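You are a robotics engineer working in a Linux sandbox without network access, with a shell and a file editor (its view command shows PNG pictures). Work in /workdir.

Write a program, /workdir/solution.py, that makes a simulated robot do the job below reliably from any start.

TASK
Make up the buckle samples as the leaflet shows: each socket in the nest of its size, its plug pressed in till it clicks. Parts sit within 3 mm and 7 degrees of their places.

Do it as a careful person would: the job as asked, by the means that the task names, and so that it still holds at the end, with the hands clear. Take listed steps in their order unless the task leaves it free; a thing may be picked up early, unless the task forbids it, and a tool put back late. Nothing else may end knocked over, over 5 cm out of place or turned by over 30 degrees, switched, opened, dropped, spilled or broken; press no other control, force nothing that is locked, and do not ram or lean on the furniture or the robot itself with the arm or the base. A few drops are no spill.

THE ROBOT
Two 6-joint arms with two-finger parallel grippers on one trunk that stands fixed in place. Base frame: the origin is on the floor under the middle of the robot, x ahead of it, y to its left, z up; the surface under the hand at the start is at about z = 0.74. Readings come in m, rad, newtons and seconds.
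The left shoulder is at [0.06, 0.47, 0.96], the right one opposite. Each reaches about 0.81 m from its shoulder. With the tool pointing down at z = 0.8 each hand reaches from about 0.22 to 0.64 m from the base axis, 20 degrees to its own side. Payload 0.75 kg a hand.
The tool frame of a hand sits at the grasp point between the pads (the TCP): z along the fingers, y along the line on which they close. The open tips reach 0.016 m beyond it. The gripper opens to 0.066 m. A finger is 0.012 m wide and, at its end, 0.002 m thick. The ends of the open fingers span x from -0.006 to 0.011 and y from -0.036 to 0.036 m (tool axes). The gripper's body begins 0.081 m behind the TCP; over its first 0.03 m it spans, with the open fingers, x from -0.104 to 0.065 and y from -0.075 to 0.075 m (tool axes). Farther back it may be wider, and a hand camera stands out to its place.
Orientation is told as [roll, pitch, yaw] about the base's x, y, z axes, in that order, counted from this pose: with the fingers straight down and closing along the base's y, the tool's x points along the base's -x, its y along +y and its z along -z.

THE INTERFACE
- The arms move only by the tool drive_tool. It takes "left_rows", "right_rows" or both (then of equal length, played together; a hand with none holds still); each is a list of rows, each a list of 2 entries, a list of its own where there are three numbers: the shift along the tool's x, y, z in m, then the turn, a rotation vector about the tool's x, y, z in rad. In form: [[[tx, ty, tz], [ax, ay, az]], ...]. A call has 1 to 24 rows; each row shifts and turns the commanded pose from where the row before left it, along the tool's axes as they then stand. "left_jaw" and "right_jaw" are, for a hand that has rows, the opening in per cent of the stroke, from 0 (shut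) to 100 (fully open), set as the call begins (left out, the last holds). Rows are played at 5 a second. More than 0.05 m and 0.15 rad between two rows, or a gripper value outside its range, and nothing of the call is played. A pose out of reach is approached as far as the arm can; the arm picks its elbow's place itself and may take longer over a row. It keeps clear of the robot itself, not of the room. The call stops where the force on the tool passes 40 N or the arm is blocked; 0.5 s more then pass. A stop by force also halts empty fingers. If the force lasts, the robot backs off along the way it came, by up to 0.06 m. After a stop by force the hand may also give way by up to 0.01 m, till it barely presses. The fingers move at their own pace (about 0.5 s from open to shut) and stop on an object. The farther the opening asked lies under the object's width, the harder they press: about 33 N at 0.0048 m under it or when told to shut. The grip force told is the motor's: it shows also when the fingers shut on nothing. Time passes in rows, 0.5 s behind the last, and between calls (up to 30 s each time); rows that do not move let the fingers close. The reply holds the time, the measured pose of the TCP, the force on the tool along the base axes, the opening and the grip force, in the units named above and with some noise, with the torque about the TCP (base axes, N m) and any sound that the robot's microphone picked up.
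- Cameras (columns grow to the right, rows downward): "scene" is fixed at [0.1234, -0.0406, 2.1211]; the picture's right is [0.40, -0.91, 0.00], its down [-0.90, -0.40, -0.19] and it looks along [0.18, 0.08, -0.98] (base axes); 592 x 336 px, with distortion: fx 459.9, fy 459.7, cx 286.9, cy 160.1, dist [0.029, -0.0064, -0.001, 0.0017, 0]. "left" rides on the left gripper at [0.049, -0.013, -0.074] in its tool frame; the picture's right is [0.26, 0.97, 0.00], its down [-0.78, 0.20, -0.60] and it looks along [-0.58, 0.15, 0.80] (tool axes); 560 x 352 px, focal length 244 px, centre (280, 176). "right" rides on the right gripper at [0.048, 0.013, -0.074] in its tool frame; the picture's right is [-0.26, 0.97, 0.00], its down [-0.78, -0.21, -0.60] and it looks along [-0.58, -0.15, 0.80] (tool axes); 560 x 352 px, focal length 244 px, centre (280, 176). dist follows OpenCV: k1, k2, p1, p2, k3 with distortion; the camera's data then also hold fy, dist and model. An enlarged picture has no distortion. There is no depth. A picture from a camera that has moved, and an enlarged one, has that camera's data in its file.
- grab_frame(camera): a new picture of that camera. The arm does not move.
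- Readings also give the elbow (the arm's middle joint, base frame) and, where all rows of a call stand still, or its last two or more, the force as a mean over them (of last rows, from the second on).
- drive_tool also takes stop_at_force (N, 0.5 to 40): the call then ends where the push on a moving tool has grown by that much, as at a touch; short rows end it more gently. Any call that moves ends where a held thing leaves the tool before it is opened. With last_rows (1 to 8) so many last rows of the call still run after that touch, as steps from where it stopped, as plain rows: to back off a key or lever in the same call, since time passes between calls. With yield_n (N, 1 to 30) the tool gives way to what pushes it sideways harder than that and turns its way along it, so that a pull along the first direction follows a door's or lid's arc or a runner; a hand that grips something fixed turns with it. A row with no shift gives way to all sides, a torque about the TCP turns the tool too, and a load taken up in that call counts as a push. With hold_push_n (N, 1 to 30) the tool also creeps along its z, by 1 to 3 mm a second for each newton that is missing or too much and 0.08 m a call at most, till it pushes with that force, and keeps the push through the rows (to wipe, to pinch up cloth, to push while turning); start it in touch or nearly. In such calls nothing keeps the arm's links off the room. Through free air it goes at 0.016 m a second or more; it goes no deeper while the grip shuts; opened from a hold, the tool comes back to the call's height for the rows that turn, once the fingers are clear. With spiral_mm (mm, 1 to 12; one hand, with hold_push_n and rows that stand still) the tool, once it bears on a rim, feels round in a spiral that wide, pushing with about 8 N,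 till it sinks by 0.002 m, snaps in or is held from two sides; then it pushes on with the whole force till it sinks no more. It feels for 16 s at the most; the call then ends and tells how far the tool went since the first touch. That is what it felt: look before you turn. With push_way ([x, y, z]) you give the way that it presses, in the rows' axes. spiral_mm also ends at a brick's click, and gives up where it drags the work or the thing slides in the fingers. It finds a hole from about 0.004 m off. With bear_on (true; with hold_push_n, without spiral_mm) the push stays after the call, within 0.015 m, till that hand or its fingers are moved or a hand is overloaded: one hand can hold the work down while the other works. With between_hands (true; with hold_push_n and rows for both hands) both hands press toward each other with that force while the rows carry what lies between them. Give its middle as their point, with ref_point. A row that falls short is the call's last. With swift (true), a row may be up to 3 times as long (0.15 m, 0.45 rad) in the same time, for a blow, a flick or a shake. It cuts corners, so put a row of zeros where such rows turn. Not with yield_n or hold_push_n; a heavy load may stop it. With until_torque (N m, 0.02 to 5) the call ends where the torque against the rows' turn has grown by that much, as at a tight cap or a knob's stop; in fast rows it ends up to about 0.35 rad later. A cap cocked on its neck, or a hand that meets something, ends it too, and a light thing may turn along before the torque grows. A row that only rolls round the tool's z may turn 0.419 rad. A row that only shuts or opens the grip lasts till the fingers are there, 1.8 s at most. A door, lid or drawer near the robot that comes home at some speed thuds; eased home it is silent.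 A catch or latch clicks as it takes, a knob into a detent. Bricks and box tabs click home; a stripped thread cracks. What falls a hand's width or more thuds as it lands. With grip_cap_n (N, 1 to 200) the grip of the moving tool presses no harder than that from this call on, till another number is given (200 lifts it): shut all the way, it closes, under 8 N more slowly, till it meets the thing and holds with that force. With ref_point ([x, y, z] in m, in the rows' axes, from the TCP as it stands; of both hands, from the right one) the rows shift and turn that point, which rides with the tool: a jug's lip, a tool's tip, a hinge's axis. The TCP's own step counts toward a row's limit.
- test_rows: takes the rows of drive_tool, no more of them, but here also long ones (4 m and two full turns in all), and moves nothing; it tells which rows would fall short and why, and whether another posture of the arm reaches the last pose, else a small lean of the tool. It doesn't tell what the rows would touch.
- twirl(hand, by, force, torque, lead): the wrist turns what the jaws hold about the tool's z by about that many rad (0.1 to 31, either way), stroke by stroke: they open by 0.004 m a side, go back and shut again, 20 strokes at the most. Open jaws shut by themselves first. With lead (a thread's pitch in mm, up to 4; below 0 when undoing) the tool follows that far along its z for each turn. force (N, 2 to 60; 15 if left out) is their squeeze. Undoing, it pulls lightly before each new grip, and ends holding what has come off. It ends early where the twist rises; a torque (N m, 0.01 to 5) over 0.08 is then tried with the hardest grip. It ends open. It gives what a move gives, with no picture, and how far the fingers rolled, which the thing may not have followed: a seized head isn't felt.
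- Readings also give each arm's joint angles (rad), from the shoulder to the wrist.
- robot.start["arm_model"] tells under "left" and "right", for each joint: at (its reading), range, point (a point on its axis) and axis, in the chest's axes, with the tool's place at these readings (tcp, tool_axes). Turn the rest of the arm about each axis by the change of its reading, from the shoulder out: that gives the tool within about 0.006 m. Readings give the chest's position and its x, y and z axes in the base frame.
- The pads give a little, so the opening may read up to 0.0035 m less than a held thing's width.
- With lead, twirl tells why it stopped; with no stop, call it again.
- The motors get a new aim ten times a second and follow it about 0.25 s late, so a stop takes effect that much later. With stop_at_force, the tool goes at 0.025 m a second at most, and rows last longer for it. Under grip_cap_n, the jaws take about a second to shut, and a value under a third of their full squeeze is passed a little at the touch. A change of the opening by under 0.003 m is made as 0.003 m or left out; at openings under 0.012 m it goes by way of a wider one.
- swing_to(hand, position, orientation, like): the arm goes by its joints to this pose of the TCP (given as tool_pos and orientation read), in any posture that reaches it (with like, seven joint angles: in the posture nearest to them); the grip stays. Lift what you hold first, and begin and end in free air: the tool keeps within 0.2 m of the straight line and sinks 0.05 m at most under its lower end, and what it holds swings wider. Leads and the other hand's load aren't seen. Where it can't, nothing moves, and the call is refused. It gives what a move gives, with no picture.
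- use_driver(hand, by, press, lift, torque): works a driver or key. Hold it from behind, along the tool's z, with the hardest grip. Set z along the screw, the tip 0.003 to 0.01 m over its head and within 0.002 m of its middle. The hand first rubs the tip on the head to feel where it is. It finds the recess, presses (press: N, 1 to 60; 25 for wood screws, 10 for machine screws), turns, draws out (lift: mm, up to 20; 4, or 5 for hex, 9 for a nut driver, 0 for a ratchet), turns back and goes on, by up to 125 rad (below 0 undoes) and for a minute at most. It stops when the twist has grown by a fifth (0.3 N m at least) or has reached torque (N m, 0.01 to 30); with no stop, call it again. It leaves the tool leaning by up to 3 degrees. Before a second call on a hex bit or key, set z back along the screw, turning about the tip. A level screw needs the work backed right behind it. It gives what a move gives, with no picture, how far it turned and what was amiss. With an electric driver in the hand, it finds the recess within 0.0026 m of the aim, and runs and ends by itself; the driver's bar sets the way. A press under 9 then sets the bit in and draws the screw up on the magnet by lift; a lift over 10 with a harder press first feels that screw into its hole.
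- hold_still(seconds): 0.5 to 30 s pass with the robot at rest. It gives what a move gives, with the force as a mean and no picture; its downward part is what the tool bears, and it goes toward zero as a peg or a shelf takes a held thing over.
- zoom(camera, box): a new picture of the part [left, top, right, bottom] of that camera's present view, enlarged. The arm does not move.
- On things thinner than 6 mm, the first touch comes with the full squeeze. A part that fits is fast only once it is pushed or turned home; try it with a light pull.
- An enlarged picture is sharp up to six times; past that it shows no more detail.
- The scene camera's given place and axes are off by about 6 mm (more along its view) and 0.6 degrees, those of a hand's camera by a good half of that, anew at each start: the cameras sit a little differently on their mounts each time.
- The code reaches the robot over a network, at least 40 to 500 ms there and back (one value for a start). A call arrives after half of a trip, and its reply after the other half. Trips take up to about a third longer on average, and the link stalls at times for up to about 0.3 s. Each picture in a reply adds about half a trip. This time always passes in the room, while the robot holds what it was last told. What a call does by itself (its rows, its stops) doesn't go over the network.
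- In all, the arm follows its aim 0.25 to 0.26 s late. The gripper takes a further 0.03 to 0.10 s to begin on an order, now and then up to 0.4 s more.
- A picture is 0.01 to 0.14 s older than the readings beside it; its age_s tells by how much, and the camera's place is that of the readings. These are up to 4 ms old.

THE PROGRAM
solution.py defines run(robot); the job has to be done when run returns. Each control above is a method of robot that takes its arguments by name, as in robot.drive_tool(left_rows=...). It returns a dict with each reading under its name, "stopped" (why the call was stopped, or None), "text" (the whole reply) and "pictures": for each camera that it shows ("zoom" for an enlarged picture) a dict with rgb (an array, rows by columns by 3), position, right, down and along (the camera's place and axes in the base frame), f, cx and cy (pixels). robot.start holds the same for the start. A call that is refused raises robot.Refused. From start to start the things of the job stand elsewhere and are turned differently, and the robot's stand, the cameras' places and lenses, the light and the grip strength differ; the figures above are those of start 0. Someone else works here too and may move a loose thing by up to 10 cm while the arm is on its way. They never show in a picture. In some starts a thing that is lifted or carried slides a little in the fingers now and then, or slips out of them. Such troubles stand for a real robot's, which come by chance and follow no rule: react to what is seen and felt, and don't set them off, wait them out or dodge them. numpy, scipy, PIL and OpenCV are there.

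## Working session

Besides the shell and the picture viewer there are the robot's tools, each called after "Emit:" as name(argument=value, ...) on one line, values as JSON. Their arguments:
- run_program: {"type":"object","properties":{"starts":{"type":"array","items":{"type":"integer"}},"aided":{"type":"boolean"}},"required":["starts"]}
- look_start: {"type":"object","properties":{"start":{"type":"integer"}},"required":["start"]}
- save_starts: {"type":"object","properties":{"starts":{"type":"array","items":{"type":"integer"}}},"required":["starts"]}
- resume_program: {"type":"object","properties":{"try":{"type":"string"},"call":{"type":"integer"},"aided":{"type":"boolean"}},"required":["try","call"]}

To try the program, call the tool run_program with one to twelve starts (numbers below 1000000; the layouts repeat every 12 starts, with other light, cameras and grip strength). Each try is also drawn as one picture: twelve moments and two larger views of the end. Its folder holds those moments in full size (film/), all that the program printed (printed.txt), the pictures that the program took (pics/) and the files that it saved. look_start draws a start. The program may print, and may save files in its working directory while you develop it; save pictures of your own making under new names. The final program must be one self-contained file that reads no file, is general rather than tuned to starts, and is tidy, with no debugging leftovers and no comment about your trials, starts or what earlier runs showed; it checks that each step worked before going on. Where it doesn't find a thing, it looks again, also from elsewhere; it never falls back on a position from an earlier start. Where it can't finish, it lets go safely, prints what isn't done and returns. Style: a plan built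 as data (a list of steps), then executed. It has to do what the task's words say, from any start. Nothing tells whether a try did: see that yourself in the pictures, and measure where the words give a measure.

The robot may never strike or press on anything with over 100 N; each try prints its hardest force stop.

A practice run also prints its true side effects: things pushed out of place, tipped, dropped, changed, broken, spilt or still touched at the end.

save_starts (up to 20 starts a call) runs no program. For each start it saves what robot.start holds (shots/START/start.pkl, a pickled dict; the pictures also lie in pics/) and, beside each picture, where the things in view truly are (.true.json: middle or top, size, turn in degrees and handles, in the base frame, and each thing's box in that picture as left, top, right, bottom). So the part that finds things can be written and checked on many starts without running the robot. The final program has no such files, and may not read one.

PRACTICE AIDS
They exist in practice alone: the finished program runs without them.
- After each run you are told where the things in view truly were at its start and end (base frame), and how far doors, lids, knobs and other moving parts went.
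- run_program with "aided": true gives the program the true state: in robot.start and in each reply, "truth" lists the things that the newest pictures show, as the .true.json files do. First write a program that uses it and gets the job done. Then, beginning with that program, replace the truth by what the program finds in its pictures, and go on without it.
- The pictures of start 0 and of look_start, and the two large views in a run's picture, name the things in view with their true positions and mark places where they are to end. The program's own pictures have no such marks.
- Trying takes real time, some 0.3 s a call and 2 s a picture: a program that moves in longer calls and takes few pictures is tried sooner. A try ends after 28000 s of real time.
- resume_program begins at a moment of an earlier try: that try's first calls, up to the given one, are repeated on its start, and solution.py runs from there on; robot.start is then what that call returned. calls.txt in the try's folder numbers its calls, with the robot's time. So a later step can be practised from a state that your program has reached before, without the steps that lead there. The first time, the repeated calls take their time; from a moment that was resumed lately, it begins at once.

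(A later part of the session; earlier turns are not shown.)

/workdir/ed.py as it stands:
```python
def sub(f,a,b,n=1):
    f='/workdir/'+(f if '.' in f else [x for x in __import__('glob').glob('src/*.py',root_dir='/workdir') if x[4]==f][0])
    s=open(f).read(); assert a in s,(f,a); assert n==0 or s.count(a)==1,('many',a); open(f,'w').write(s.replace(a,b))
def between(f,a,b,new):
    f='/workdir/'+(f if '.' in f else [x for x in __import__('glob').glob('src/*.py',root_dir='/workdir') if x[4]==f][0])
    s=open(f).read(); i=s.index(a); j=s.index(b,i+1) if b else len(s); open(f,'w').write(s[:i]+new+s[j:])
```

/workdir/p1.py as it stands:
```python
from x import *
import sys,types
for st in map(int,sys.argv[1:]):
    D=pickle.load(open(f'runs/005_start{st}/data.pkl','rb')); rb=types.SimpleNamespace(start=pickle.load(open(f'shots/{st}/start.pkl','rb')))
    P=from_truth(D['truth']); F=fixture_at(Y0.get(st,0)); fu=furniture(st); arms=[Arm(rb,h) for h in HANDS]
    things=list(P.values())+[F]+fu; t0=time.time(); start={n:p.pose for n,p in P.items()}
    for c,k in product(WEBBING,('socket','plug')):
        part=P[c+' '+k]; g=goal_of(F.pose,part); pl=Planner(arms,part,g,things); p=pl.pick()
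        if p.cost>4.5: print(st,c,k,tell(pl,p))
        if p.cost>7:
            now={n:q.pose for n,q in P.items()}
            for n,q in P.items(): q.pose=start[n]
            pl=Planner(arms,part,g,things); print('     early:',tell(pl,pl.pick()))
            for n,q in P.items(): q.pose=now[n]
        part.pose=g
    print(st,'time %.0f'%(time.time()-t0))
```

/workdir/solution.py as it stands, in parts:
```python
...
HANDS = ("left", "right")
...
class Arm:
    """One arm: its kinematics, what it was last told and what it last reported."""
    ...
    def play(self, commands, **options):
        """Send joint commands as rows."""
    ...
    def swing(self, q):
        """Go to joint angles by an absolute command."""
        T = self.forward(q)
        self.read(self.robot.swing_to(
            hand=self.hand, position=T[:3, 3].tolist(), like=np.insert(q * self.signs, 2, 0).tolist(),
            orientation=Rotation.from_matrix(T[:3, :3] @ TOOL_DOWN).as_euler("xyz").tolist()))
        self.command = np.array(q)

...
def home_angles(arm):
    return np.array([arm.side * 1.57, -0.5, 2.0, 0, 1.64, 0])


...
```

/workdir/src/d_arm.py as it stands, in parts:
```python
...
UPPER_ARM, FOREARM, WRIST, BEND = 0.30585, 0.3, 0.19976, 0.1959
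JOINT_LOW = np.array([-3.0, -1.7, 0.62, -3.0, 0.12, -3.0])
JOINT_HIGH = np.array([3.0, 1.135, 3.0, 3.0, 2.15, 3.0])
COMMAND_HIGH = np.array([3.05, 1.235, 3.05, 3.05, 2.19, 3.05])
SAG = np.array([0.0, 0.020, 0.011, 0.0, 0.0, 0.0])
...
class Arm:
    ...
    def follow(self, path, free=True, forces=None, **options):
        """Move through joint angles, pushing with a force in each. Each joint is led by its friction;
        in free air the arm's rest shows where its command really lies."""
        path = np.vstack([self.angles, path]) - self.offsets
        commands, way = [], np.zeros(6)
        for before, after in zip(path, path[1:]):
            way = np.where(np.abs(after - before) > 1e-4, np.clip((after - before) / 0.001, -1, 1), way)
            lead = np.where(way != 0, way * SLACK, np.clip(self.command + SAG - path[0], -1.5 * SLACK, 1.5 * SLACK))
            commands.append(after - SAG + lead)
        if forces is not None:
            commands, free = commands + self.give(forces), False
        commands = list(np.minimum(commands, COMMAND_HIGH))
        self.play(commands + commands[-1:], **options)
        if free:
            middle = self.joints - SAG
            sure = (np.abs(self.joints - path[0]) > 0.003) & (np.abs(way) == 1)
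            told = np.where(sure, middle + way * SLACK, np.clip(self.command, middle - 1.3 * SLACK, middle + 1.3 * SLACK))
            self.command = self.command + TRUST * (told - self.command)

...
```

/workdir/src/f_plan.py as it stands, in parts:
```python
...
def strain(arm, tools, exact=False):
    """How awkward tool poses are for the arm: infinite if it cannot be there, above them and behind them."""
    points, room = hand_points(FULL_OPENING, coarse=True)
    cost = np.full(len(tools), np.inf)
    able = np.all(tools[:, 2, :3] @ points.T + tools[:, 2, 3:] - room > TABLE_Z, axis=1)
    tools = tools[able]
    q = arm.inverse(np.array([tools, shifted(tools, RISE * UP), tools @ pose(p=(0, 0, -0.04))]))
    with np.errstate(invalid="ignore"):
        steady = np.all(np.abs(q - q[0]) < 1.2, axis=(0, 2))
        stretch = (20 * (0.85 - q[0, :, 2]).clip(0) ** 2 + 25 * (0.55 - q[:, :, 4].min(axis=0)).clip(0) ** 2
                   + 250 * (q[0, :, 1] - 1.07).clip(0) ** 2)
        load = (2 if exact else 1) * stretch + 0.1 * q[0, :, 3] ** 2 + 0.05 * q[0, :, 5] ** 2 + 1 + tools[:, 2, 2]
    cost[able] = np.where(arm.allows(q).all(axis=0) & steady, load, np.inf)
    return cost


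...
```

```bash
cd /workdir && cat > e13.py <<'E'

def run(robot):
    arms=[Arm(robot,h) for h in HANDS]
    for a in arms: a.swing(home_angles(a))
    for arm in arms:
      def to(q):
        arm.play(np.linspace(arm.command,q,int(np.abs(q-arm.command).sum()/0.09)+3)[1:])
      s=arm.side
      to(np.array([s*1.2,0.1,1.4,0,1.2,0])); to(np.array([s*1.2,0.1,1.2,2.7,1.2,0]))
      for q0 in (1.2,0.9,0.7,0.5,0.3,0.0,-0.3):
        q=np.array([s*q0,1.04,0.95,2.7,1.4,0]); to(q); out=[]
        for q1 in np.arange(1.1,1.21,0.025):
            q[1]=q1; arm.play([(arm.command+q)/2,q,q])
            out.append('%.3f/%d'%(arm.joints[1],arm.reply[arm.hand+'_ft_force'][2]))
        print(arm.hand,q0,*out)
        q[1]=1.04; to(q)
      to(np.array([0,0.1,1.2,2.7,1.2,0])); to(np.array([0,0.1,1.4,0,1.2,0])); arm.swing(home_angles(arm))
E
cat src/*.py e13.py > solution.py; grep -H PICK runs/02[13]_start*/log.txt | grep 'q 1.1[3-9]\|q 1.2' | sed 's/runs.//; s/.log.txt//; s/  */ /g; s/PICK//; s/skew0 //; s/op+12//' | cut -c1-150
```

```text
021_start5:c108  white plug left E  [40 lo q 1.14 0.83 -0.50 0.57 0.75] [50 hi q 0.65 1.78 1.59 0.54 1.02] c1.1 t0.1 at [ 0.264 -0.211 0.745] up 1
021_start5:c152  red socket left F  [45 lo q 1.13 0.80 -0.18 0.44 0.24] fetch c5.8 t0.2 at [0.637 0.012 0.761] up 2
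021_start9:c251  red plug left E  [45 lo q 1.15 0.87 0.90 0.82 -1.48] [45 hi q 0.96 1.06 0.89 0.81 1.68] c1.1 t0.1 at [ 0.431 -0.096 0.746] up 1
021_start9:c421  green socket right F  [50 lo q 1.17 0.76 -0.92 0.75 1.34] [50 lo q 0.92 1.24 1.10 0.90 -1.84] c2.0 t0.1 at [0.409 0.142 0.764] up 2
021_start9:c505  black socket left F  [35 lo q 1.13 0.70 -0.61 1.08 1.31] fetch c3.2 t0.3 at [0.593 0.095 0.766] up 2
023_start1:c106  white plug left E  [50 lo q 1.13 0.97 -1.06 0.52 1.42] [40 hi q 0.84 1.26 0.82 0.71 1.75] c1.1 t0.1 at [ 0.381 -0.159 0.745] up 1
023_start1:c147  red socket right F  [45 lo q 1.17 0.72 0.50 0.56 -0.70] fetch c6.0 t0.2 at [ 0.658 -0.042 0.761] up 2
023_start11:c352  green socket left E skew10  [35 hi q 1.14 0.69 0.44 0.84 2.34] fetch c6.7 t0.4 at [0.65 0.102 0.764] up 2
023_start2:c308  blue plug right F  [50 hi q 1.01 1.04 0.88 1.39 1.09] [50 hi q 1.15 0.71 0.91 0.93 1.73] c1.7 t0.1 at [ 0.563 -0.253 0.778] up 2
023_start2:c354  green socket left F skew20  [35 hi q 1.18 0.61 0.16 0.76 2.87] fetch c10.4 t0.4 at [0.644 0.03 0.764] up 2
023_start3:c88  white plug right Z  [40 lo q 1.17 0.77 -0.55 0.64 0.85] fetch c9.5 t0.3 at [ 0.617 -0.038 0.745] up 1
023_start3:c338  blue plug right E  [45 lo q 0.81 1.39 -1.07 0.53 1.52] [45 lo q 1.13 0.69 -0.79 0.98 1.32] c1.1 t0.1 at [ 0.655 -0.281 0.778] up 2
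023_start5:c130  white plug left E  [40 lo q 1.13 0.87 -0.62 0.62 0.97] [50 hi q 0.65 1.78 1.58 0.55 1.03] c1.0 t0.1 at [ 0.343 -0.169 0.745] up 1
023_start5:c182  red socket left F  [45 lo q 1.13 0.80 -0.18 0.44 0.23] fetch c5.8 t0.2 at [0.636 0.01 0.761] up 2
023_start5:c413  green socket left F  [35 lo q 1.09 0.80 -0.56 0.88 1.07] [35 lo q 1.13 0.68 -0.58 1.03 1.18] c1.6 t0.1 at [0.611 0.092 0.764] up 2
023_start6:c155  red socket left F  [25 lo q 1.16 0.61 -0.09 0.94 0.21] [25 lo q 0.96 0.98 -0.44 1.00 1.20] c1.3 t0.1 at [0.662 0.156 0.761] up 2
023_start6:c181  red socket left F  [25 lo q 1.16 0.61 -0.09 0.94 0.21] [25 lo q 0.96 0.98 -0.44 1.00 1.20] c2.3 t0.1 at [0.662 0.156 0.761] up 2
023_start6:c324  blue socket left F  [25 lo q 0.77 1.38 -0.09 0.56 0.18] [25 lo q 1.14 0.62 -0.38 1.14 1.04] c1.1 t0.1 at [0.455 0.033 0.762] up 2
023_start6:c366  blue plug right E  [45 lo q 0.80 1.43 -0.00 0.13 0.00] [45 lo q 1.17 0.61 -0.77 1.01 1.29] c7.1 t0.3 at [ 0.638 -0.186 0.778] up 2
023_start6:c752  black socket right F  [30 lo q 1.13 0.66 -0.43 1.00 0.95] [30 lo q 0.88 1.13 0.57 0.95 -1.38] c1.0 t0.2 at [0.342 0.135 0.766] up 2
023_start6:c768  black socket right F  [30 lo q 1.14 0.65 -0.43 1.01 0.95] [30 lo q 0.88 1.13 0.57 0.95 -1.38] c2.0 t0.2 at [0.342 0.135 0.766] up 2
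023_start6:c927  black plug right E op+6 [50 lo q 1.13 0.96 -0.57 1.73 2.49] [40 hi q 0.73 1.44 -0.88 0.65 -1.69] c2.5 t0.2 at [ 0.375 -0.156 0.747] u
023_start7:c80  white plug right Z skew20 op+11 [40 lo q 1.18 0.77 0.45 0.58 -0.68] fetch c12.9 t0.4 at [ 0.637 -0.055 0.745] up 1
```

Emit:
run_program(starts=[6,7], aided=true)

```text
start 6: the program ran to its end; ended at 189 s after 114 calls; force stops 0; side effects: none; picture: runs/031_start6/film.png
truly, at the start (base frame, m): white buckle socket middle [0.61, 0.13, 0.76], turned 150.0 degrees; red buckle socket middle [0.67, 0.151, 0.761], turned 143.0 degrees; blue buckle socket middle [0.463, 0.028, 0.762], turned -54.0 degrees; green buckle socket middle [0.37, 0.274, 0.764], turned 132.0 degrees; black buckle socket middle [0.352, 0.129, 0.766], turned 31.0 degrees; white buckle plug middle [0.383, -0.27, 0.745], turned 10.0 degrees; red buckle plug middle [0.431, -0.096, 0.746], turned -7.0 degrees; blue buckle plug middle [0.646, -0.193, 0.778], turned -65.0 degrees; green buckle plug middle [0.515, -0.254, 0.777], turned -65.0 degrees; black buckle plug middle [0.602, -0.213, 0.774], turned -65.0 degrees; socket holder middle [0.551, 0.245, 0.748], turned -90.0 degrees; plug holder middle [0.559, -0.234, 0.758], turned -65.0 degrees
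truly, at the end (base frame, m): white buckle socket middle [0.61, 0.13, 0.76], turned 150.0 degrees; red buckle socket middle [0.67, 0.151, 0.761], turned 143.0 degrees; blue buckle socket middle [0.463, 0.028, 0.762], turned -54.0 degrees; green buckle socket middle [0.37, 0.274, 0.764], turned 132.0 degrees; black buckle socket middle [0.352, 0.129, 0.766], turned 31.0 degrees; white buckle plug middle [0.383, -0.27, 0.745], turned 10.0 degrees; red buckle plug middle [0.431, -0.096, 0.746], turned -7.0 degrees; blue buckle plug middle [0.646, -0.193, 0.778], turned -65.0 degrees; green buckle plug middle [0.515, -0.254, 0.777], turned -65.0 degrees; black buckle plug middle [0.602, -0.213, 0.774], turned -65.0 degrees
left 1.2 1.110/3 1.131/3 1.156/1 1.187/3 1.213/4
left 0.9 1.115/4 1.139/4 1.164/3 1.187/1 1.209/0
left 0.7 1.112/3 1.142/4 1.167/1 1.188/4 1.206/4
left 0.5 1.112/3 1.142/5 1.168/3 1.196/5 1.204/8
left 0.3 1.098/3 1.140/5 1.161/2 1.189/5 1.205/6
left 0.0 1.128/2 1.154/3 1.175/1 1.197/0 1.211/6
left -0.3 1.129/3 1.151/2 1.189/3 1.198/2 1.220/2
right 1.2 1.114/3 1.135/2 1.164/3 1.187/4 1.214/5
right 0.9 1.108/3 1.134/2 1.160/3 1.183/4 1.210/5
right 0.7 1.101/2 1.135/5 1.164/5 1.187/4 1.209/2
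right 0.5 1.107/3 1.134/3 1.164/4 1.186/3 1.202/2
right 0.3 1.111/1 1.131/3 1.157/4 1.186/4 1.209/3
right 0.0 1.114/3 1.129/1 1.158/4 1.176/3 1.205/3
right -0.3 1.101/3 1.121/2 1.149/3 1.178/4 1.197/3

start 7: the program ran to its end; ended at 204 s after 114 calls; force stops 0; side effects: none; picture: runs/031_start7/film.png
truly, at the start (base frame, m): white buckle socket middle [0.374, 0.113, 0.76], turned 83.0 degrees; red buckle socket middle [0.663, 0.412, 0.761], turned -76.0 degrees; blue buckle socket middle [0.452, 0.398, 0.762], turned -11.0 degrees; green buckle socket middle [0.455, 0.205, 0.764], turned 30.0 degrees; black buckle socket middle [0.404, 0.055, 0.766], turned -151.0 degrees; white buckle plug middle [0.636, -0.057, 0.745], turned 74.0 degrees; red buckle plug middle [0.425, -0.102, 0.746], turned -31.0 degrees; blue buckle plug middle [0.633, -0.223, 0.778], turned -88.0 degrees; green buckle plug middle [0.489, -0.227, 0.777], turned -88.0 degrees; black buckle plug middle [0.585, -0.224, 0.774], turned -88.0 degrees; plug holder middle [0.537, -0.226, 0.758], turned -88.0 degrees; socket holder middle [0.551, 0.295, 0.748], turned -90.0 degrees
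truly, at the end (base frame, m): white buckle socket middle [0.374, 0.113, 0.76], turned 83.0 degrees; red buckle socket middle [0.663, 0.412, 0.761], turned -76.0 degrees; blue buckle socket middle [0.452, 0.398, 0.762], turned -11.0 degrees; green buckle socket middle [0.455, 0.205, 0.764], turned 30.0 degrees; black buckle socket middle [0.404, 0.055, 0.766], turned -151.0 degrees; white buckle plug middle [0.636, -0.057, 0.745], turned 74.0 degrees; red buckle plug middle [0.425, -0.102, 0.746], turned -31.0 degrees; blue buckle plug middle [0.633, -0.223, 0.778], turned -88.0 degrees; green buckle plug middle [0.489, -0.227, 0.777], turned -88.0 degrees; black buckle plug middle [0.585, -0.224, 0.774], turned -88.0 degrees
left 1.2 1.113/3 1.134/1 1.155/3 1.187/5 1.212/5
left 0.9 1.102/2 1.133/4 1.162/4 1.185/3 1.223/5
left 0.7 1.110/2 1.133/4 1.166/4 1.192/5 1.220/5
left 0.5 1.117/3 1.141/3 1.168/2 1.190/3 1.219/3
left 0.3 1.115/3 1.145/5 1.168/3 1.193/1 1.215/2
left 0.0 1.121/2 1.152/5 1.176/4 1.199/1 1.227/2
left -0.3 1.135/3 1.159/0 1.178/2 1.202/3 1.225/1
right 1.2 1.113/3 1.138/4 1.162/4 1.185/2 1.210/1
right 0.9 1.109/3 1.131/3 1.158/3 1.183/2 1.205/2
right 0.7 1.108/3 1.135/1 1.158/0 1.182/2 1.212/2
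right 0.5 1.101/2 1.133/2 1.163/4 1.187/4 1.209/3
right 0.3 1.111/3 1.136/2 1.161/4 1.179/2 1.206/4
right 0.0 1.110/3 1.133/1 1.158/2 1.183/4 1.201/2
right -0.3 1.105/2 1.124/1 1.154/4 1.173/2 1.201/4
```

```bash
cd /workdir && python3 - <<'E'
from ed import *
sub('d','''JOINT_LOW = np.array([-3.0, -1.7, 0.62, -3.0, 0.12, -3.0])
JOINT_HIGH = np.array([3.0, 1.135, 3.0, 3.0, 2.15, 3.0])
COMMAND_HIGH = np.array([3.05, 1.235, 3.05, 3.05, 2.19, 3.05])''','''JOINT_LOW = np.array([-3.0, -1.7, 0.63, -3.0, 0.12, -3.0])
JOINT_HIGH = np.array([3.0, 1.21, 3.0, 3.0, 2.15, 3.0])''')
sub('d','np.minimum(commands, COMMAND_HIGH)','np.minimum(commands, JOINT_HIGH + 0.025)')
sub('f','''(20 * (0.85 - q[0, :, 2]).clip(0) ** 2 + 25 * (0.55 - q[:, :, 4].min(axis=0)).clip(0) ** 2
                   + 250 * (q[0, :, 1] - 1.07).clip(0) ** 2)''','''(300 * (0.85 - q[0, :, 2]).clip(0) ** 3 + 25 * (0.55 - q[:, :, 4].min(axis=0)).clip(0) ** 2
                   + 200 * (q[0, :, 1] - 1.11).clip(0) ** 2)''')
E
sed -i 's/if p.cost>4.5:/if p.cost>6.5:/' p1.py; (python3 p1.py 0 1 2 3 4 5 > /tmp/a.txt & python3 p1.py 6 7 8 9 10 11 > /tmp/b.txt; wait; cat /tmp/a.txt /tmp/b.txt | grep -v time | cut -c1-130)
```

```text
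0 white plug NONE
     early: NONE
1 red plug r Z skew0 op+12 [15 lo 0.94 1.11 -0.3 0.95][15 lo 0.63 1.75 0.3 0.85] C7.4 at 0.30 -0.12 flat => l E skew0 op+12 [50 lo
     early: r Z skew0 op+12 [15 lo 0.94 1.11 -0.3 0.95][15 lo 0.63 1.75 0.3 0.85] C7.4 at 0.30 -0.12 flat => l E skew0 op+12 [50 l
2 green socket NONE
     early: l F skew0 op+12 [55 lo 1.15 0.84 1.1 0.59][55 lo 1.07 1.00 -1.2 0.76] C5.7 at 0.34 -0.16 up => r E skew0 op+12 [30 hi 
3 white plug r Z skew10 op+12 [40 lo 1.19 0.74 -0.3 0.56][40 lo 0.92 1.30 -0.8 1.07] C12.9 at 0.38 -0.04 flat => l E skew0 op+12 [
     early: r Z skew10 op+12 [40 lo 1.19 0.74 -0.3 0.56][40 lo 0.62 1.99 -1.5 0.52] C13.0 at 0.38 -0.12 flat => l E skew0 op+12 [3
3 red plug r Z skew0 op+12 [5 hi 0.61 1.77 0.1 0.85][5 hi 0.61 1.75 0.1 0.84] C7.0 at 0.34 -0.16 flat => l E skew0 op+12 [35 lo 1.
4 white plug r Z skew0 op+12 [10 lo 0.91 1.15 -0.2 0.97][10 lo 0.64 1.70 -0.1 0.63] C7.1 at 0.38 -0.12 flat => l E skew0 op+12 [30
     early: r Z skew0 op+12 [10 lo 0.91 1.15 -0.2 0.97][10 lo 0.64 1.70 -0.1 0.63] C7.1 at 0.38 -0.12 flat => l E skew0 op+12 [30 
6 blue plug NONE
     early: NONE
7 white plug r Z skew20 op+11 [40 lo 1.17 0.78 0.5 0.58][40 lo 0.83 1.49 0.6 1.28] C13.0 at 0.30 -0.12 flat => l E skew0 op+12 [30
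     early: r Z skew20 op+11 [40 lo 1.17 0.78 0.5 0.58][40 lo 0.83 1.49 0.6 1.28] C13.0 at 0.30 -0.12 flat => l E skew0 op+12 [30 
7 blue plug r E skew0 op+12 [50 lo 0.78 1.52 -1.5 0.37][40 hi 1.08 0.98 0.8 0.71] C6.6 at 0.30 0.16 flat => l E skew0 op+12 [40 hi
8 white plug l Z skew0 op+12 [50 lo 0.59 2.28 -2.6 0.63][50 lo 1.08 1.06 1.1 0.96] C10.1 at 0.42 -0.04 flat => l E skew0 op+12 [30
     early: l Z skew0 op+12 [50 lo 0.59 2.28 -2.6 0.63][50 lo 1.08 1.06 1.1 0.96] C10.0 at 0.42 -0.04 flat => l E skew0 op+12 [30 
8 blue plug r E skew0 op+12 [50 lo 1.18 0.70 -0.5 0.49][40 hi 0.96 1.24 -0.3 1.58] C7.9 at 0.30 -0.16 flat => l E skew0 op+12 [35 
     early: r E skew0 op+12 [50 lo 1.18 0.70 -0.5 0.49][40 hi 0.96 1.24 -0.3 1.58] C7.9 at 0.30 -0.16 flat => l E skew0 op+12 [35 
8 black plug r E skew0 op+6 [40 hi 1.01 0.96 -0.4 0.54][50 lo 1.06 1.11 -0.9 1.23] C7.7 at 0.46 -0.08 flat => l E skew0 op+6 [35 l
     early: l F skew0 op+12 [60 lo 1.21 0.73 -1.2 0.52][60 lo 0.93 1.24 -1.3 0.98] c4.4
11 green socket l F skew20 op+12 [45 hi 1.14 0.79 -0.8 0.72][45 hi 1.06 0.95 0.3 1.87] C8.4 at 0.30 0.12 up => l E skew0 op+12 [50
     early: l E skew0 op+12 [50 lo 1.18 0.73 0.9 0.80][50 lo 1.05 0.95 1.0 0.84] c2.5
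```

```bash
cd /workdir; ls; wc -l src/*.py; cat mk.sh
```

```text
__pycache__
build.sh
dev.py
e1.py
e10.py
e11.py
e12.py
e13.py
e2.py
e3.py
e4.py
e5.py
e6.py
e7.py
e8.py
e9.py
ed.py
g.py
kin.py
lg.sh
m1.py
m2.py
m3.py
m4.py
m5.py
m6.py
m7.py
m8.py
m9.py
mk.sh
my
ortho.py
p1.py
p2.py
p3.py
pics
plot.py
pm.py
pm2.py
runs
sh.py
sheet.py
shots
solution.py
src
st1.py
start0
t1.py
t2.py
t3.py
t4.py
t5.py
t6.py
t7.py
tail.py
x.py
x2.py
   88 src/a_geom.py
  178 src/b_shapes.py
  194 src/c_fit.py
  183 src/d_arm.py
  101 src/e_world.py
  223 src/f_plan.py
   89 src/g_travel.py
  205 src/h_survey.py
  398 src/i_job.py
 1659 total
#!/bin/bash
# mk.sh -> dev solution (with logging); mk.sh final -> final solution
cd /workdir
if [ "$1" = final ]; then cat src/*.py > solution.py
else ( echo "import os; os.environ['OMP_NUM_THREADS']=os.environ['OPENBLAS_NUM_THREADS']='1'"; cat src/*.py tail.py $1 ) > solution.py; fi
python3 -m pyflakes solution.py 2>/dev/null | head; python3 -c "import ast;ast.parse(open('solution.py').read())"
```

```bash
cd /workdir; cat src/a_geom.py src/b_shapes.py src/c_fit.py
```

```text
"""Make up five side-release buckle samples on their fixture, in the leaflet's order."""
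from collections import namedtuple
from contextlib import suppress
from functools import lru_cache
from itertools import product

import cv2
import numpy as np
from scipy.spatial import ConvexHull
from scipy.spatial.transform import Rotation

MM = 1e-3
DEG = np.pi / 180
TABLE_Z = 0.74
UP = np.array([0.0, 0.0, 1.0])
HANDS = ("left", "right")


# ------------------------------------------------------------------ poses

def rot(axis, angle):
    """Rotation about the x, y or z axis (0, 1, 2); angle may be an array."""
    c, s = np.cos(angle), np.sin(angle)
    i, j = (axis + 1) % 3, (axis + 2) % 3
    R = np.zeros(np.shape(angle) + (3, 3))
    R[..., axis, axis] = 1
    R[..., i, i] = R[..., j, j] = c
    R[..., j, i], R[..., i, j] = s, -s
    return R


def pose(R=None, p=(0, 0, 0)):
    T = np.eye(4)
    T[:3, 3] = p
    if R is not None:
        T[:3, :3] = R
    return T


def inv(T):
    return np.linalg.inv(T)


def apply(T, points):
    return np.asarray(points) @ T[:3, :3].T + T[:3, 3]


def shifted(T, offset):
    """The pose (or stack of poses) moved along the outer frame's axes."""
    T = np.array(T)
    T[..., :3, 3] += offset
    return T


def step_pose(step):
    """Pose from a shift and a rotation vector."""
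    return pose(Rotation.from_rotvec(step[3:]).as_matrix(), step[:3])


def pose_step(T):
    return np.r_[T[:3, 3], Rotation.from_matrix(T[:3, :3]).as_rotvec()]


def gap(A, B):
    """Distance and angle between two poses."""
    step = pose_step(inv(A) @ B)
    return np.linalg.norm(step[:3]), np.linalg.norm(step[3:])


def blend(A, B, share):
    return A @ step_pose(share * pose_step(inv(A) @ B))


def adjoint(T):
    """Turns a small step in T's own axes into the same step of the outer frame."""
    A = np.zeros((6, 6))
    A[:3, :3] = A[3:, 3:] = T[:3, :3]
    A[:3, 3:] = np.cross(T[:3, 3], T[:3, :3].T).T
    return A


def spread(shift_mm, turn_deg):
    """Covariance of a pose step from its standard deviations."""
    return np.diag(np.r_[np.ones(3) * shift_mm * MM, np.ones(3) * turn_deg * DEG] ** 2)


def unit(v):
    return v / np.linalg.norm(v, axis=-1, keepdims=True)


# ------------------------------------------------------------------ shapes (drawn in mm)

def box_corners(xs, ys, zs):
    return np.array(list(product(xs, ys, zs)), float)


def rectangle(x0, x1, y0, y1):
    return [(x0, y0), (x1, y0), (x1, y1), (x0, y1)]


def arc(cx, cy, rx, ry, a0, a1, n):
    return [(cx + rx * np.cos(a), cy + ry * np.sin(a)) for a in np.linspace(a0, a1, n) * DEG]


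def mirrored(half):
    """Closed outline from its right half, given from bottom to top."""
    return list(half) + [(-x, y) for x, y in half[::-1]]


class Shape:
    """Points on a thing's edges, for fitting it to pictures, and convex solids that hide them."""

    def __init__(self, size, spacing, sharing=0.8):
        self.size = np.array(size) * MM
        self.spacing, self.sharing = spacing, sharing
        self.hulls, self.rows = [], []

    def edge(self, a, b, n1, n2, sharp=True, radius=0.0):
        """A straight edge between two faces; a smooth one shows only as a silhouette.
        The points of a long edge share its errors, so each of them weighs less."""
        a, b = np.array(a, float), np.array(b, float)
        count = max(1, round(np.linalg.norm(b - a) / self.spacing))
        for share in (np.arange(count) + 0.5) / count:
            self.rows.append(np.r_[(a + share * (b - a)) * MM, unit(b - a), n1, n2, sharp,
                                   radius * MM, min(1.0, (12 / count) ** self.sharing)])

    def marking(self, outline, axis, level, side):
        """An outline on the face that looks along the y or z axis, to the given side."""
        normal = np.eye(3)[axis] * side
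        points = np.insert(np.array(outline, float), axis, level, axis=1)
        for a, b in zip(points, np.roll(points, -1, axis=0)):
            self.edge(a, b, normal, normal)

    def prism(self, outline, axis, levels, radius=0.0):
        """Edges of an anticlockwise outline drawn out along the y or z axis."""
        flat = np.array(outline, float)
        along = unit(np.roll(flat, -1, axis=0) - flat)
        normals = np.insert(along[:, ::-1] * [1, -1], axis, 0, axis=1)
        way = np.eye(3)[axis]
        for i, normal in enumerate(normals):
            a, b = (np.insert(flat[k % len(flat)], axis, 0) for k in (i, i + 1))
            for side, level in zip((-1, 1), levels):
                self.edge(a + way * level, b + way * level, normal, way * side, True, radius)
            before = normals[i - 1]
            sharp = before @ normal < 0.5
            self.edge(a + way * levels[0], a + way * levels[1], before, normal, sharp, radius * sharp)

    def slab(self, outline, half_thickness):
        """A convex solid from an outline in x and z."""
        self.hulls.append([(x, y, z) for x, z in outline for y in (-half_thickness, half_thickness)])

    def done(self):
        rows = np.array(self.rows)
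        self.points, self.tangents, self.n1, self.n2 = (rows[:, i:i + 3] for i in (0, 3, 6, 9))
        self.sharp, self.radii, self.weights = rows[:, 12] > 0, rows[:, 13:14], rows[:, 14]
        self.hulls = [np.array(hull) * MM for hull in self.hulls]
        self.solids = [np.unique(ConvexHull(hull).equations.round(7), axis=0) for hull in self.hulls]
        self.corners = box_corners(*zip(-self.size / 2, self.size / 2))
        return self


WEBBING = {"white": 20, "red": 25, "blue": 32, "green": 38, "black": 50}
FIXTURE_SIZE = (328.7, 64.85, 22.0)
NEST_LINE, NEST_DEPTH, NEST_PLAY = 8.4, 12.0, 0.68
HEAD = 23.0


def width_of(colour):
    return WEBBING[colour] + 10.0


def thickness_of(colour):
    return 9.25 + 0.08 * WEBBING[colour]


def nest_centres():
    """Distance of each nest from the middle of the fixture, along it."""
    ends = np.cumsum([width_of(colour) + 19 for colour in WEBBING]) - 164.5
    return {colour: end - width_of(colour) / 2 for colour, end in zip(WEBBING, ends)}


def socket_shape(colour):
    """x across, y through the faces, z towards the mouth."""
    web = WEBBING[colour]
    x, y, z = width_of(colour) / 2, thickness_of(colour) / 2, 16 + 0.2 * web
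    shape = Shape((2 * x, 2 * y, 2 * z), 1.0)
    notch = arc(x, 4.5, 5.35, z - 13.66, 270, 90, 9)
    half = arc(x - 2.9, 2.9 - z, 2.9, 2.9, -90, 0, 4) + notch + [(x, z)]
    shape.prism(mirrored(half), 1, (-y, y), 0.52)
    for side in (-1, 1):
        shape.marking(rectangle(-web / 2, web / 2, 4.0 - z, 8.8 - z), 1, side * y, side)
    shape.marking(rectangle(2.05 - x, x - 2.05, 2.2 - y, y - 2.2), 2, z, 1)
    for piece in [half[:5], half[-2:]] + [notch[i:i + 3:2] for i in range(0, 8, 2)]:
        shape.slab(mirrored(piece), y)
    return shape.done()


def plug_shape(colour):
    """x across, y through the faces, z from the prongs to the head."""
    web = WEBBING[colour]
    x, y, z = width_of(colour) / 2, thickness_of(colour) / 2, 19.5 + 0.2 * web
    neck = z - HEAD
    shape = Shape((2 * x, 2 * y, 2 * z), 1.0)
    head = mirrored([(x, neck)] + arc(x - 4, z - 4, 4, 4, 0, 90, 5))
    shape.prism(head, 1, (-y, y), 0.27)
    shape.slab(head, y)
    for side, top in product((-1, 1), (4.35, 11.9)):
        shape.marking(rectangle(-web / 2, web / 2, z - top - 3.8, z - top), 1, side * y, side)
    guide = mirrored([(0.6, -z), (2.85, 2.7 - z), (2.85, neck - 0.5)])
    latch = [(x - 5.6, -z), (x - 2.8, 2.7 - z), (x - 0.65, neck - 12.7), (x - 0.65, neck - 10.8),
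             (x - 2.85, neck - 10.8), (x - 2.85, neck - 0.5), (x - 5.0, neck - 0.5), (x - 7.9, 2.7 - z)]
    for outline in (guide, latch, [(-a, b) for a, b in latch[::-1]]):
        shape.prism(outline, 1, (2.7 - y, y - 2.7))
    shape.slab(guide, y - 2.7)
    for side, piece in product((-1, 1), (latch[:4] + latch[7:], latch[4:])):
        shape.slab([(side * a, b) for a, b in piece], y - 2.7)
    return shape.done()


def block_shape(size, pockets):
    """A block with rectangles (middle x, middle y, length, breadth) in its top."""
    x, y, z = np.array(size) / 2
    shape = Shape(size, 1.5, 0.4)
    shape.prism(rectangle(-x, x, -y, y), 2, (-z, z))
    shape.slab(rectangle(-x, x, -z, z), y)
    for u, v, length, breadth in pockets:
        shape.marking(rectangle(u - length / 2, u + length / 2, v - breadth / 2, v + breadth / 2), 2, z, 1)
    return shape.done()


def fixture_shape():
    """x from the smallest nest to the largest, y from the labels to the nests."""
    nests = [(u, NEST_LINE, width_of(colour) + NEST_PLAY, thickness_of(colour) + NEST_PLAY)
             for colour, u in nest_centres().items()]
    labels = [(u, NEST_LINE - 28.8, 36.0, 14.0) for u in nest_centres().values()]
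    return block_shape(FIXTURE_SIZE, nests + labels)


def holder_shape(kind):
    """x along the row of pockets."""
    height, breadth = (36, 7.4) if kind == "plug" else (16, 12.8)
    return block_shape((240, 84, height), [(u, 0, breadth, 34) for u in range(-96, 97, 48)])


def finger_corner(side, near, outer, back, opening):
    """A point on a finger's edge, so far back from its tip, in the tool's axes."""
    x = 7.8 + 0.205 * back if near else -2.0 - 0.362 * back
    y = opening / 2 + (2.2 + 0.425 * back if outer else 0.1 * back)
    return np.array([x, side * y, 16.0 - back])


def fingers_shape(opening):
    shape = Shape((1, 1, 1), 1.5)
    for side in (-1, 1):
        across = [unit(np.array([-1, 0, 0.362])), unit(np.array([1, 0, 0.205]))]
        faces = [unit(np.array([0, -side, -0.1])), unit(np.array([0, side, 0.425]))]
        for near, outer in product((0, 1), (0, 1)):
            ends = [finger_corner(side, near, outer, back, opening) for back in (0, 36)]
            shape.edge(*ends, across[near], faces[outer], False)
        for outer in (0, 1):
            ends = [finger_corner(side, near, outer, 0, opening) for near in (0, 1)]
            shape.edge(*ends, faces[outer], UP, False)
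        shape.hulls.append([finger_corner(side, *corner, opening) for corner in product((0, 1), (0, 1), (0, 54))])
        shape.hulls.append([(x, side * (opening / 2 + y), z) for y in (5.5, 27.5) for x, z in
                            ((19, -36), (26, -43), (29, -50), (25, -58), (-27, -58), (-21, -36))])
    return shape.done()


# ------------------------------------------------------------------ fitting shapes to pictures

Fit = namedtuple("Fit", "pose cov score count")


def camera_pose(picture):
    U, _, V = np.linalg.svd(np.array([picture[k] for k in ("right", "down", "along")]).T)
    return pose(U @ V, picture["position"])


class View:
    """A picture without distortion, taken from a pose given in any chosen frame."""

    def __init__(self, picture, T):
        self.rgb = picture["rgb"]
        self.f = picture["f"]
        self.centre = np.array([picture["cx"], picture["cy"]]) - 0.5
        self.size = np.array(self.rgb.shape[1::-1])
        self.T = T
        self.smooth = cv2.GaussianBlur(self.rgb.astype(np.float32), (0, 0), 0.8)

    def project(self, points):
        local = (np.asarray(points) - self.T[:3, 3]) @ self.T[:3, :3]
        depth = np.maximum(local[..., 2], 1e-3)
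        return self.centre + self.f * local[..., :2] / depth[..., None], depth

    def ray(self, pixels):
        flat = (np.asarray(pixels) - self.centre) / self.f
        return np.insert(flat, 2, 1.0, axis=-1) @ self.T[:3, :3].T

    def contains(self, pixels, border=3):
        return np.all((pixels >= border) & (pixels <= self.size - 1 - border), axis=-1)


def sample(image, pixels):
    pixels = pixels.astype(np.float32)
    return cv2.remap(image, pixels[..., 0], pixels[..., 1], cv2.INTER_LINEAR,
                     borderMode=cv2.BORDER_REPLICATE)


def hidden(points, eye, solids, grow):
    """Which points have one of the convex solids, grown by so much, between them and the eye."""
    out = np.zeros(len(points), bool)
    for planes in solids:
        height = points @ planes[:, :3].T + planes[:, 3] - grow
        rate = (eye - points) @ planes[:, :3].T
        rate[np.abs(rate) < 1e-12] = 1e-12
        share = -height / rate
        enter = np.where(rate < 0, share, 0).max(axis=1).clip(0)
        leave = np.where(rate > 0, share, 1).min(axis=1).clip(None, 1)
        out |= enter < leave
    return out


def placed(solids, T):
    return [planes @ inv(T) for planes in solids]


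def visible_edges(shape, T, view, covers, grow):
    """Indices of the shape's edge points that the view shows."""
    eye = apply(inv(T), view.T[:3, 3])
    sight = unit(eye - shape.points)
    a, b = np.sum(sight * shape.n1, axis=1), np.sum(sight * shape.n2, axis=1)
    facing = (np.maximum(a, b) > 0.06) & (shape.sharp | (np.minimum(a, b) <= 0.06))
    points = apply(T, shape.points)
    pixels, depth = view.project(points)
    ids = np.flatnonzero(facing & view.contains(pixels) & (depth > 0.02))
    ids = ids[~hidden(shape.points[ids], eye, shape.solids, -0.35 * MM)]
    return ids[~hidden(points[ids], view.T[:3, 3], covers, grow)]


def rounded_points(shape, ids, eye):
    """Where rounded edges seem to lie from an eye in the shape's axes."""
    n1, n2, sight = shape.n1[ids], shape.n2[ids], eye - shape.points[ids]
    middle = unit(n1 + n2)
    rim = unit(np.cross(shape.tangents[ids], sight))
    rim *= np.sign(np.sum(rim * middle, axis=1, keepdims=True))
    both = np.minimum(np.sum(sight * n1, axis=1), np.sum(sight * n2, axis=1))[:, None] > 0
    axis = (n1 + n2) / (1 + np.sum(n1 * n2, axis=1, keepdims=True)).clip(0.5)
    return shape.points[ids] + shape.radii[ids] * (np.where(both, middle, rim) - axis)


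def edge_lines(shape, T, view, ids):
    """Pixels and normals of edge points, and how far a step of the pose moves them along these."""
    local = inv(view.T) @ T
    points = apply(local, rounded_points(shape, ids, inv(local)[:3, 3]))
    tangents = shape.tangents[ids] @ local[:3, :3].T
    flat = points[:, :2] / points[:, 2:]
    along = unit(tangents[:, :2] - flat * tangents[:, 2:] + 1e-9)
    normals = along[:, ::-1] * [1, -1]
    pull = np.c_[normals, -np.sum(normals * flat, axis=1)] * view.f / points[:, 2:] @ local[:3, :3]
    return view.centre + view.f * flat, normals, np.c_[pull, np.cross(shape.points[ids], pull)]


def find_edges(view, pixels, normals, reach):
    """Offset and strength of the likeliest edge along each normal, about reach pixels away."""
    span = int(np.ceil(2.5 * reach)) + 2
    offsets = np.arange(-span, span + 1.0)
    line = pixels[:, None] + offsets[:, None] * normals[:, None]
    along = (normals[:, ::-1] * [1, -1])[:, None]
    profile = sum(sample(view.smooth, line + k * along) for k in (-2, -1, 0, 1, 2)) / 5
    slope = np.linalg.norm(profile[:, 2:] - profile[:, :-2], axis=2) / 2
    before, here, after = slope[:, :-2], slope[:, 1:-1], slope[:, 2:]
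    contrast = here / (profile[:, 2:-2].mean(axis=2) + 25)
    strength = contrast ** 2 / (contrast ** 2 + 0.035 ** 2) * ((here >= before) & (here > after))
    best = np.argmax(strength * contrast ** 0.25 * np.exp(-0.5 * (offsets[2:-2] / reach) ** 2), axis=1)
    at = np.arange(len(best)), best
    bend = np.minimum(before[at] - 2 * here[at] + after[at], -1e-6)
    return offsets[2:-2][best] + np.clip(0.5 * (before[at] - after[at]) / bend, -0.5, 0.5), strength[at]


def fit_pose(shape, views, start, prior, cov, covers=(), reaches=(6, 4, 3, 2, 1.5, 1.5), grow=MM):
    """Pull the shape's edges onto the pictures' edges; prior and cov hold what is known before."""
    T, known = start, inv(cov)
    information, score, count = known, 0.0, 0
    for reach in reaches:
        lines = []
        for view in views:
            ids = visible_edges(shape, T, view, covers, grow)
            if len(ids):
                pixels, normals, J = edge_lines(shape, T, view, ids)
                lines.append((J, shape.weights[ids], *find_edges(view, pixels, normals, reach)))
        if not lines:
            return Fit(T, cov, 0.0, 0)
        J, share, offset, strength = (np.concatenate(column) for column in zip(*lines))
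        drift = pose_step(inv(prior) @ T)
        step = np.zeros(6)
        for scale in (1.5, 0.8, 0.5, 0.4):
            weight = share * strength / (1 + ((offset - J @ step) / (scale * reach)) ** 2) ** 2 / reach ** 2
            information = known + (J.T * weight) @ J
            step = np.linalg.solve(information, (J.T * weight) @ offset - known @ drift)
        T = T @ step_pose(step)
        score = np.average(strength * np.exp(-0.5 * ((offset - J @ step) / 1.2) ** 2), weights=share)
        count = len(J)
    return Fit(T, inv(information), score, count)


def edge_directions(view, shrink):
    """Edge strength times the cosine and sine of twice its direction, in a smaller picture."""
    small = cv2.resize(view.smooth, None, fx=1 / shrink, fy=1 / shrink, interpolation=cv2.INTER_AREA)
    dx, dy = (cv2.Sobel(small, cv2.CV_32F, 1 - k, k) / 8 for k in (0, 1))
    xx, yy, xy = (np.sum(a * b, axis=2) for a, b in ((dx, dx), (dy, dy), (dx, dy)))
    level = xx + yy + (0.05 * (small.mean(axis=2) + 25)) ** 2
    return cv2.GaussianBlur(np.dstack([(xx - yy) / level, 2 * xy / level]), (0, 0), 0.8)


def slid_poses(shape, T, view, covers, directions, shrink, radius):
    """The pose slid across the picture to where the shape's edges match best, with their merit."""
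    ids = visible_edges(shape, T, view, covers, 0.0)
    if len(ids) < 20:
        return []
    pixels, normals, _ = edge_lines(shape, T, view, ids[::1 + len(ids) // 200])
    wanted = np.c_[normals[:, 0] ** 2 - normals[:, 1] ** 2, 2 * normals[:, 0] * normals[:, 1]]
    cells = np.round((pixels + 0.5) / shrink - 0.5).astype(int)
    padded = np.pad(directions, ((radius + 1,) * 2, (radius + 1,) * 2, (0, 0)))
    merit = sum(padded[v + 1:v + 2 * radius + 2, u + 1:u + 2 * radius + 2] @ way
                for (u, v), way in zip(cells, wanted)) / len(cells)
    peaks = np.argwhere(merit >= cv2.dilate(merit, np.ones((5, 5))))
    depth = np.median(view.project(apply(T, shape.points[ids]))[1])
    out = []
    for peak in sorted(peaks, key=lambda at: -merit[tuple(at)])[:3]:
        slide = view.T[:3, :2] @ (peak[::-1] - radius) * shrink * depth / view.f
        out.append((merit[tuple(peak)], shifted(T, slide)))
    return out


def search_pose(shape, views, prior, cov, covers=(), tries=16, keep=5, merit=None):
    """Fit a shape whose pose is known only roughly; the first view is the one searched."""
    view, shrink = views[0], 3
    directions = edge_directions(view, shrink)
    ids = visible_edges(shape, prior, view, (), 0.0)
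    if not len(ids):
        return Fit(prior, cov, 0.0, 0)
    J = edge_lines(shape, prior, view, ids)[2]
    radius = int(np.clip(3.5 * np.sqrt(np.median(np.sum(J @ cov * J, axis=1))) / shrink, 2, 50))
    steps = np.random.default_rng(0).multivariate_normal(np.zeros(6), cov, tries)
    steps[0] = 0
    found = [item for step in steps
             for item in slid_poses(shape, prior @ step_pose(step), view, covers, directions, shrink, radius)]
    starts = [prior]
    for _, T in sorted(found, key=lambda item: -item[0]):
        if len(starts) <= 2 * keep and (len(starts) <= keep or all(gap(T, U)[0] > 5 * MM for U in starts)):
            starts.append(T)
    fits = [fit_pose(shape, views, T, prior, cov, covers) for T in starts]
    most = max(1, *(fit.count for fit in fits))

    def worth(fit):
        drift = pose_step(inv(prior) @ fit.pose)
        seen = np.sqrt(min(1.0, 1.5 * fit.count / most))
        return fit.score * seen * (merit(fit) if merit else 1) - 0.002 * drift @ np.linalg.solve(cov, drift)

    return max(fits, key=worth)
```

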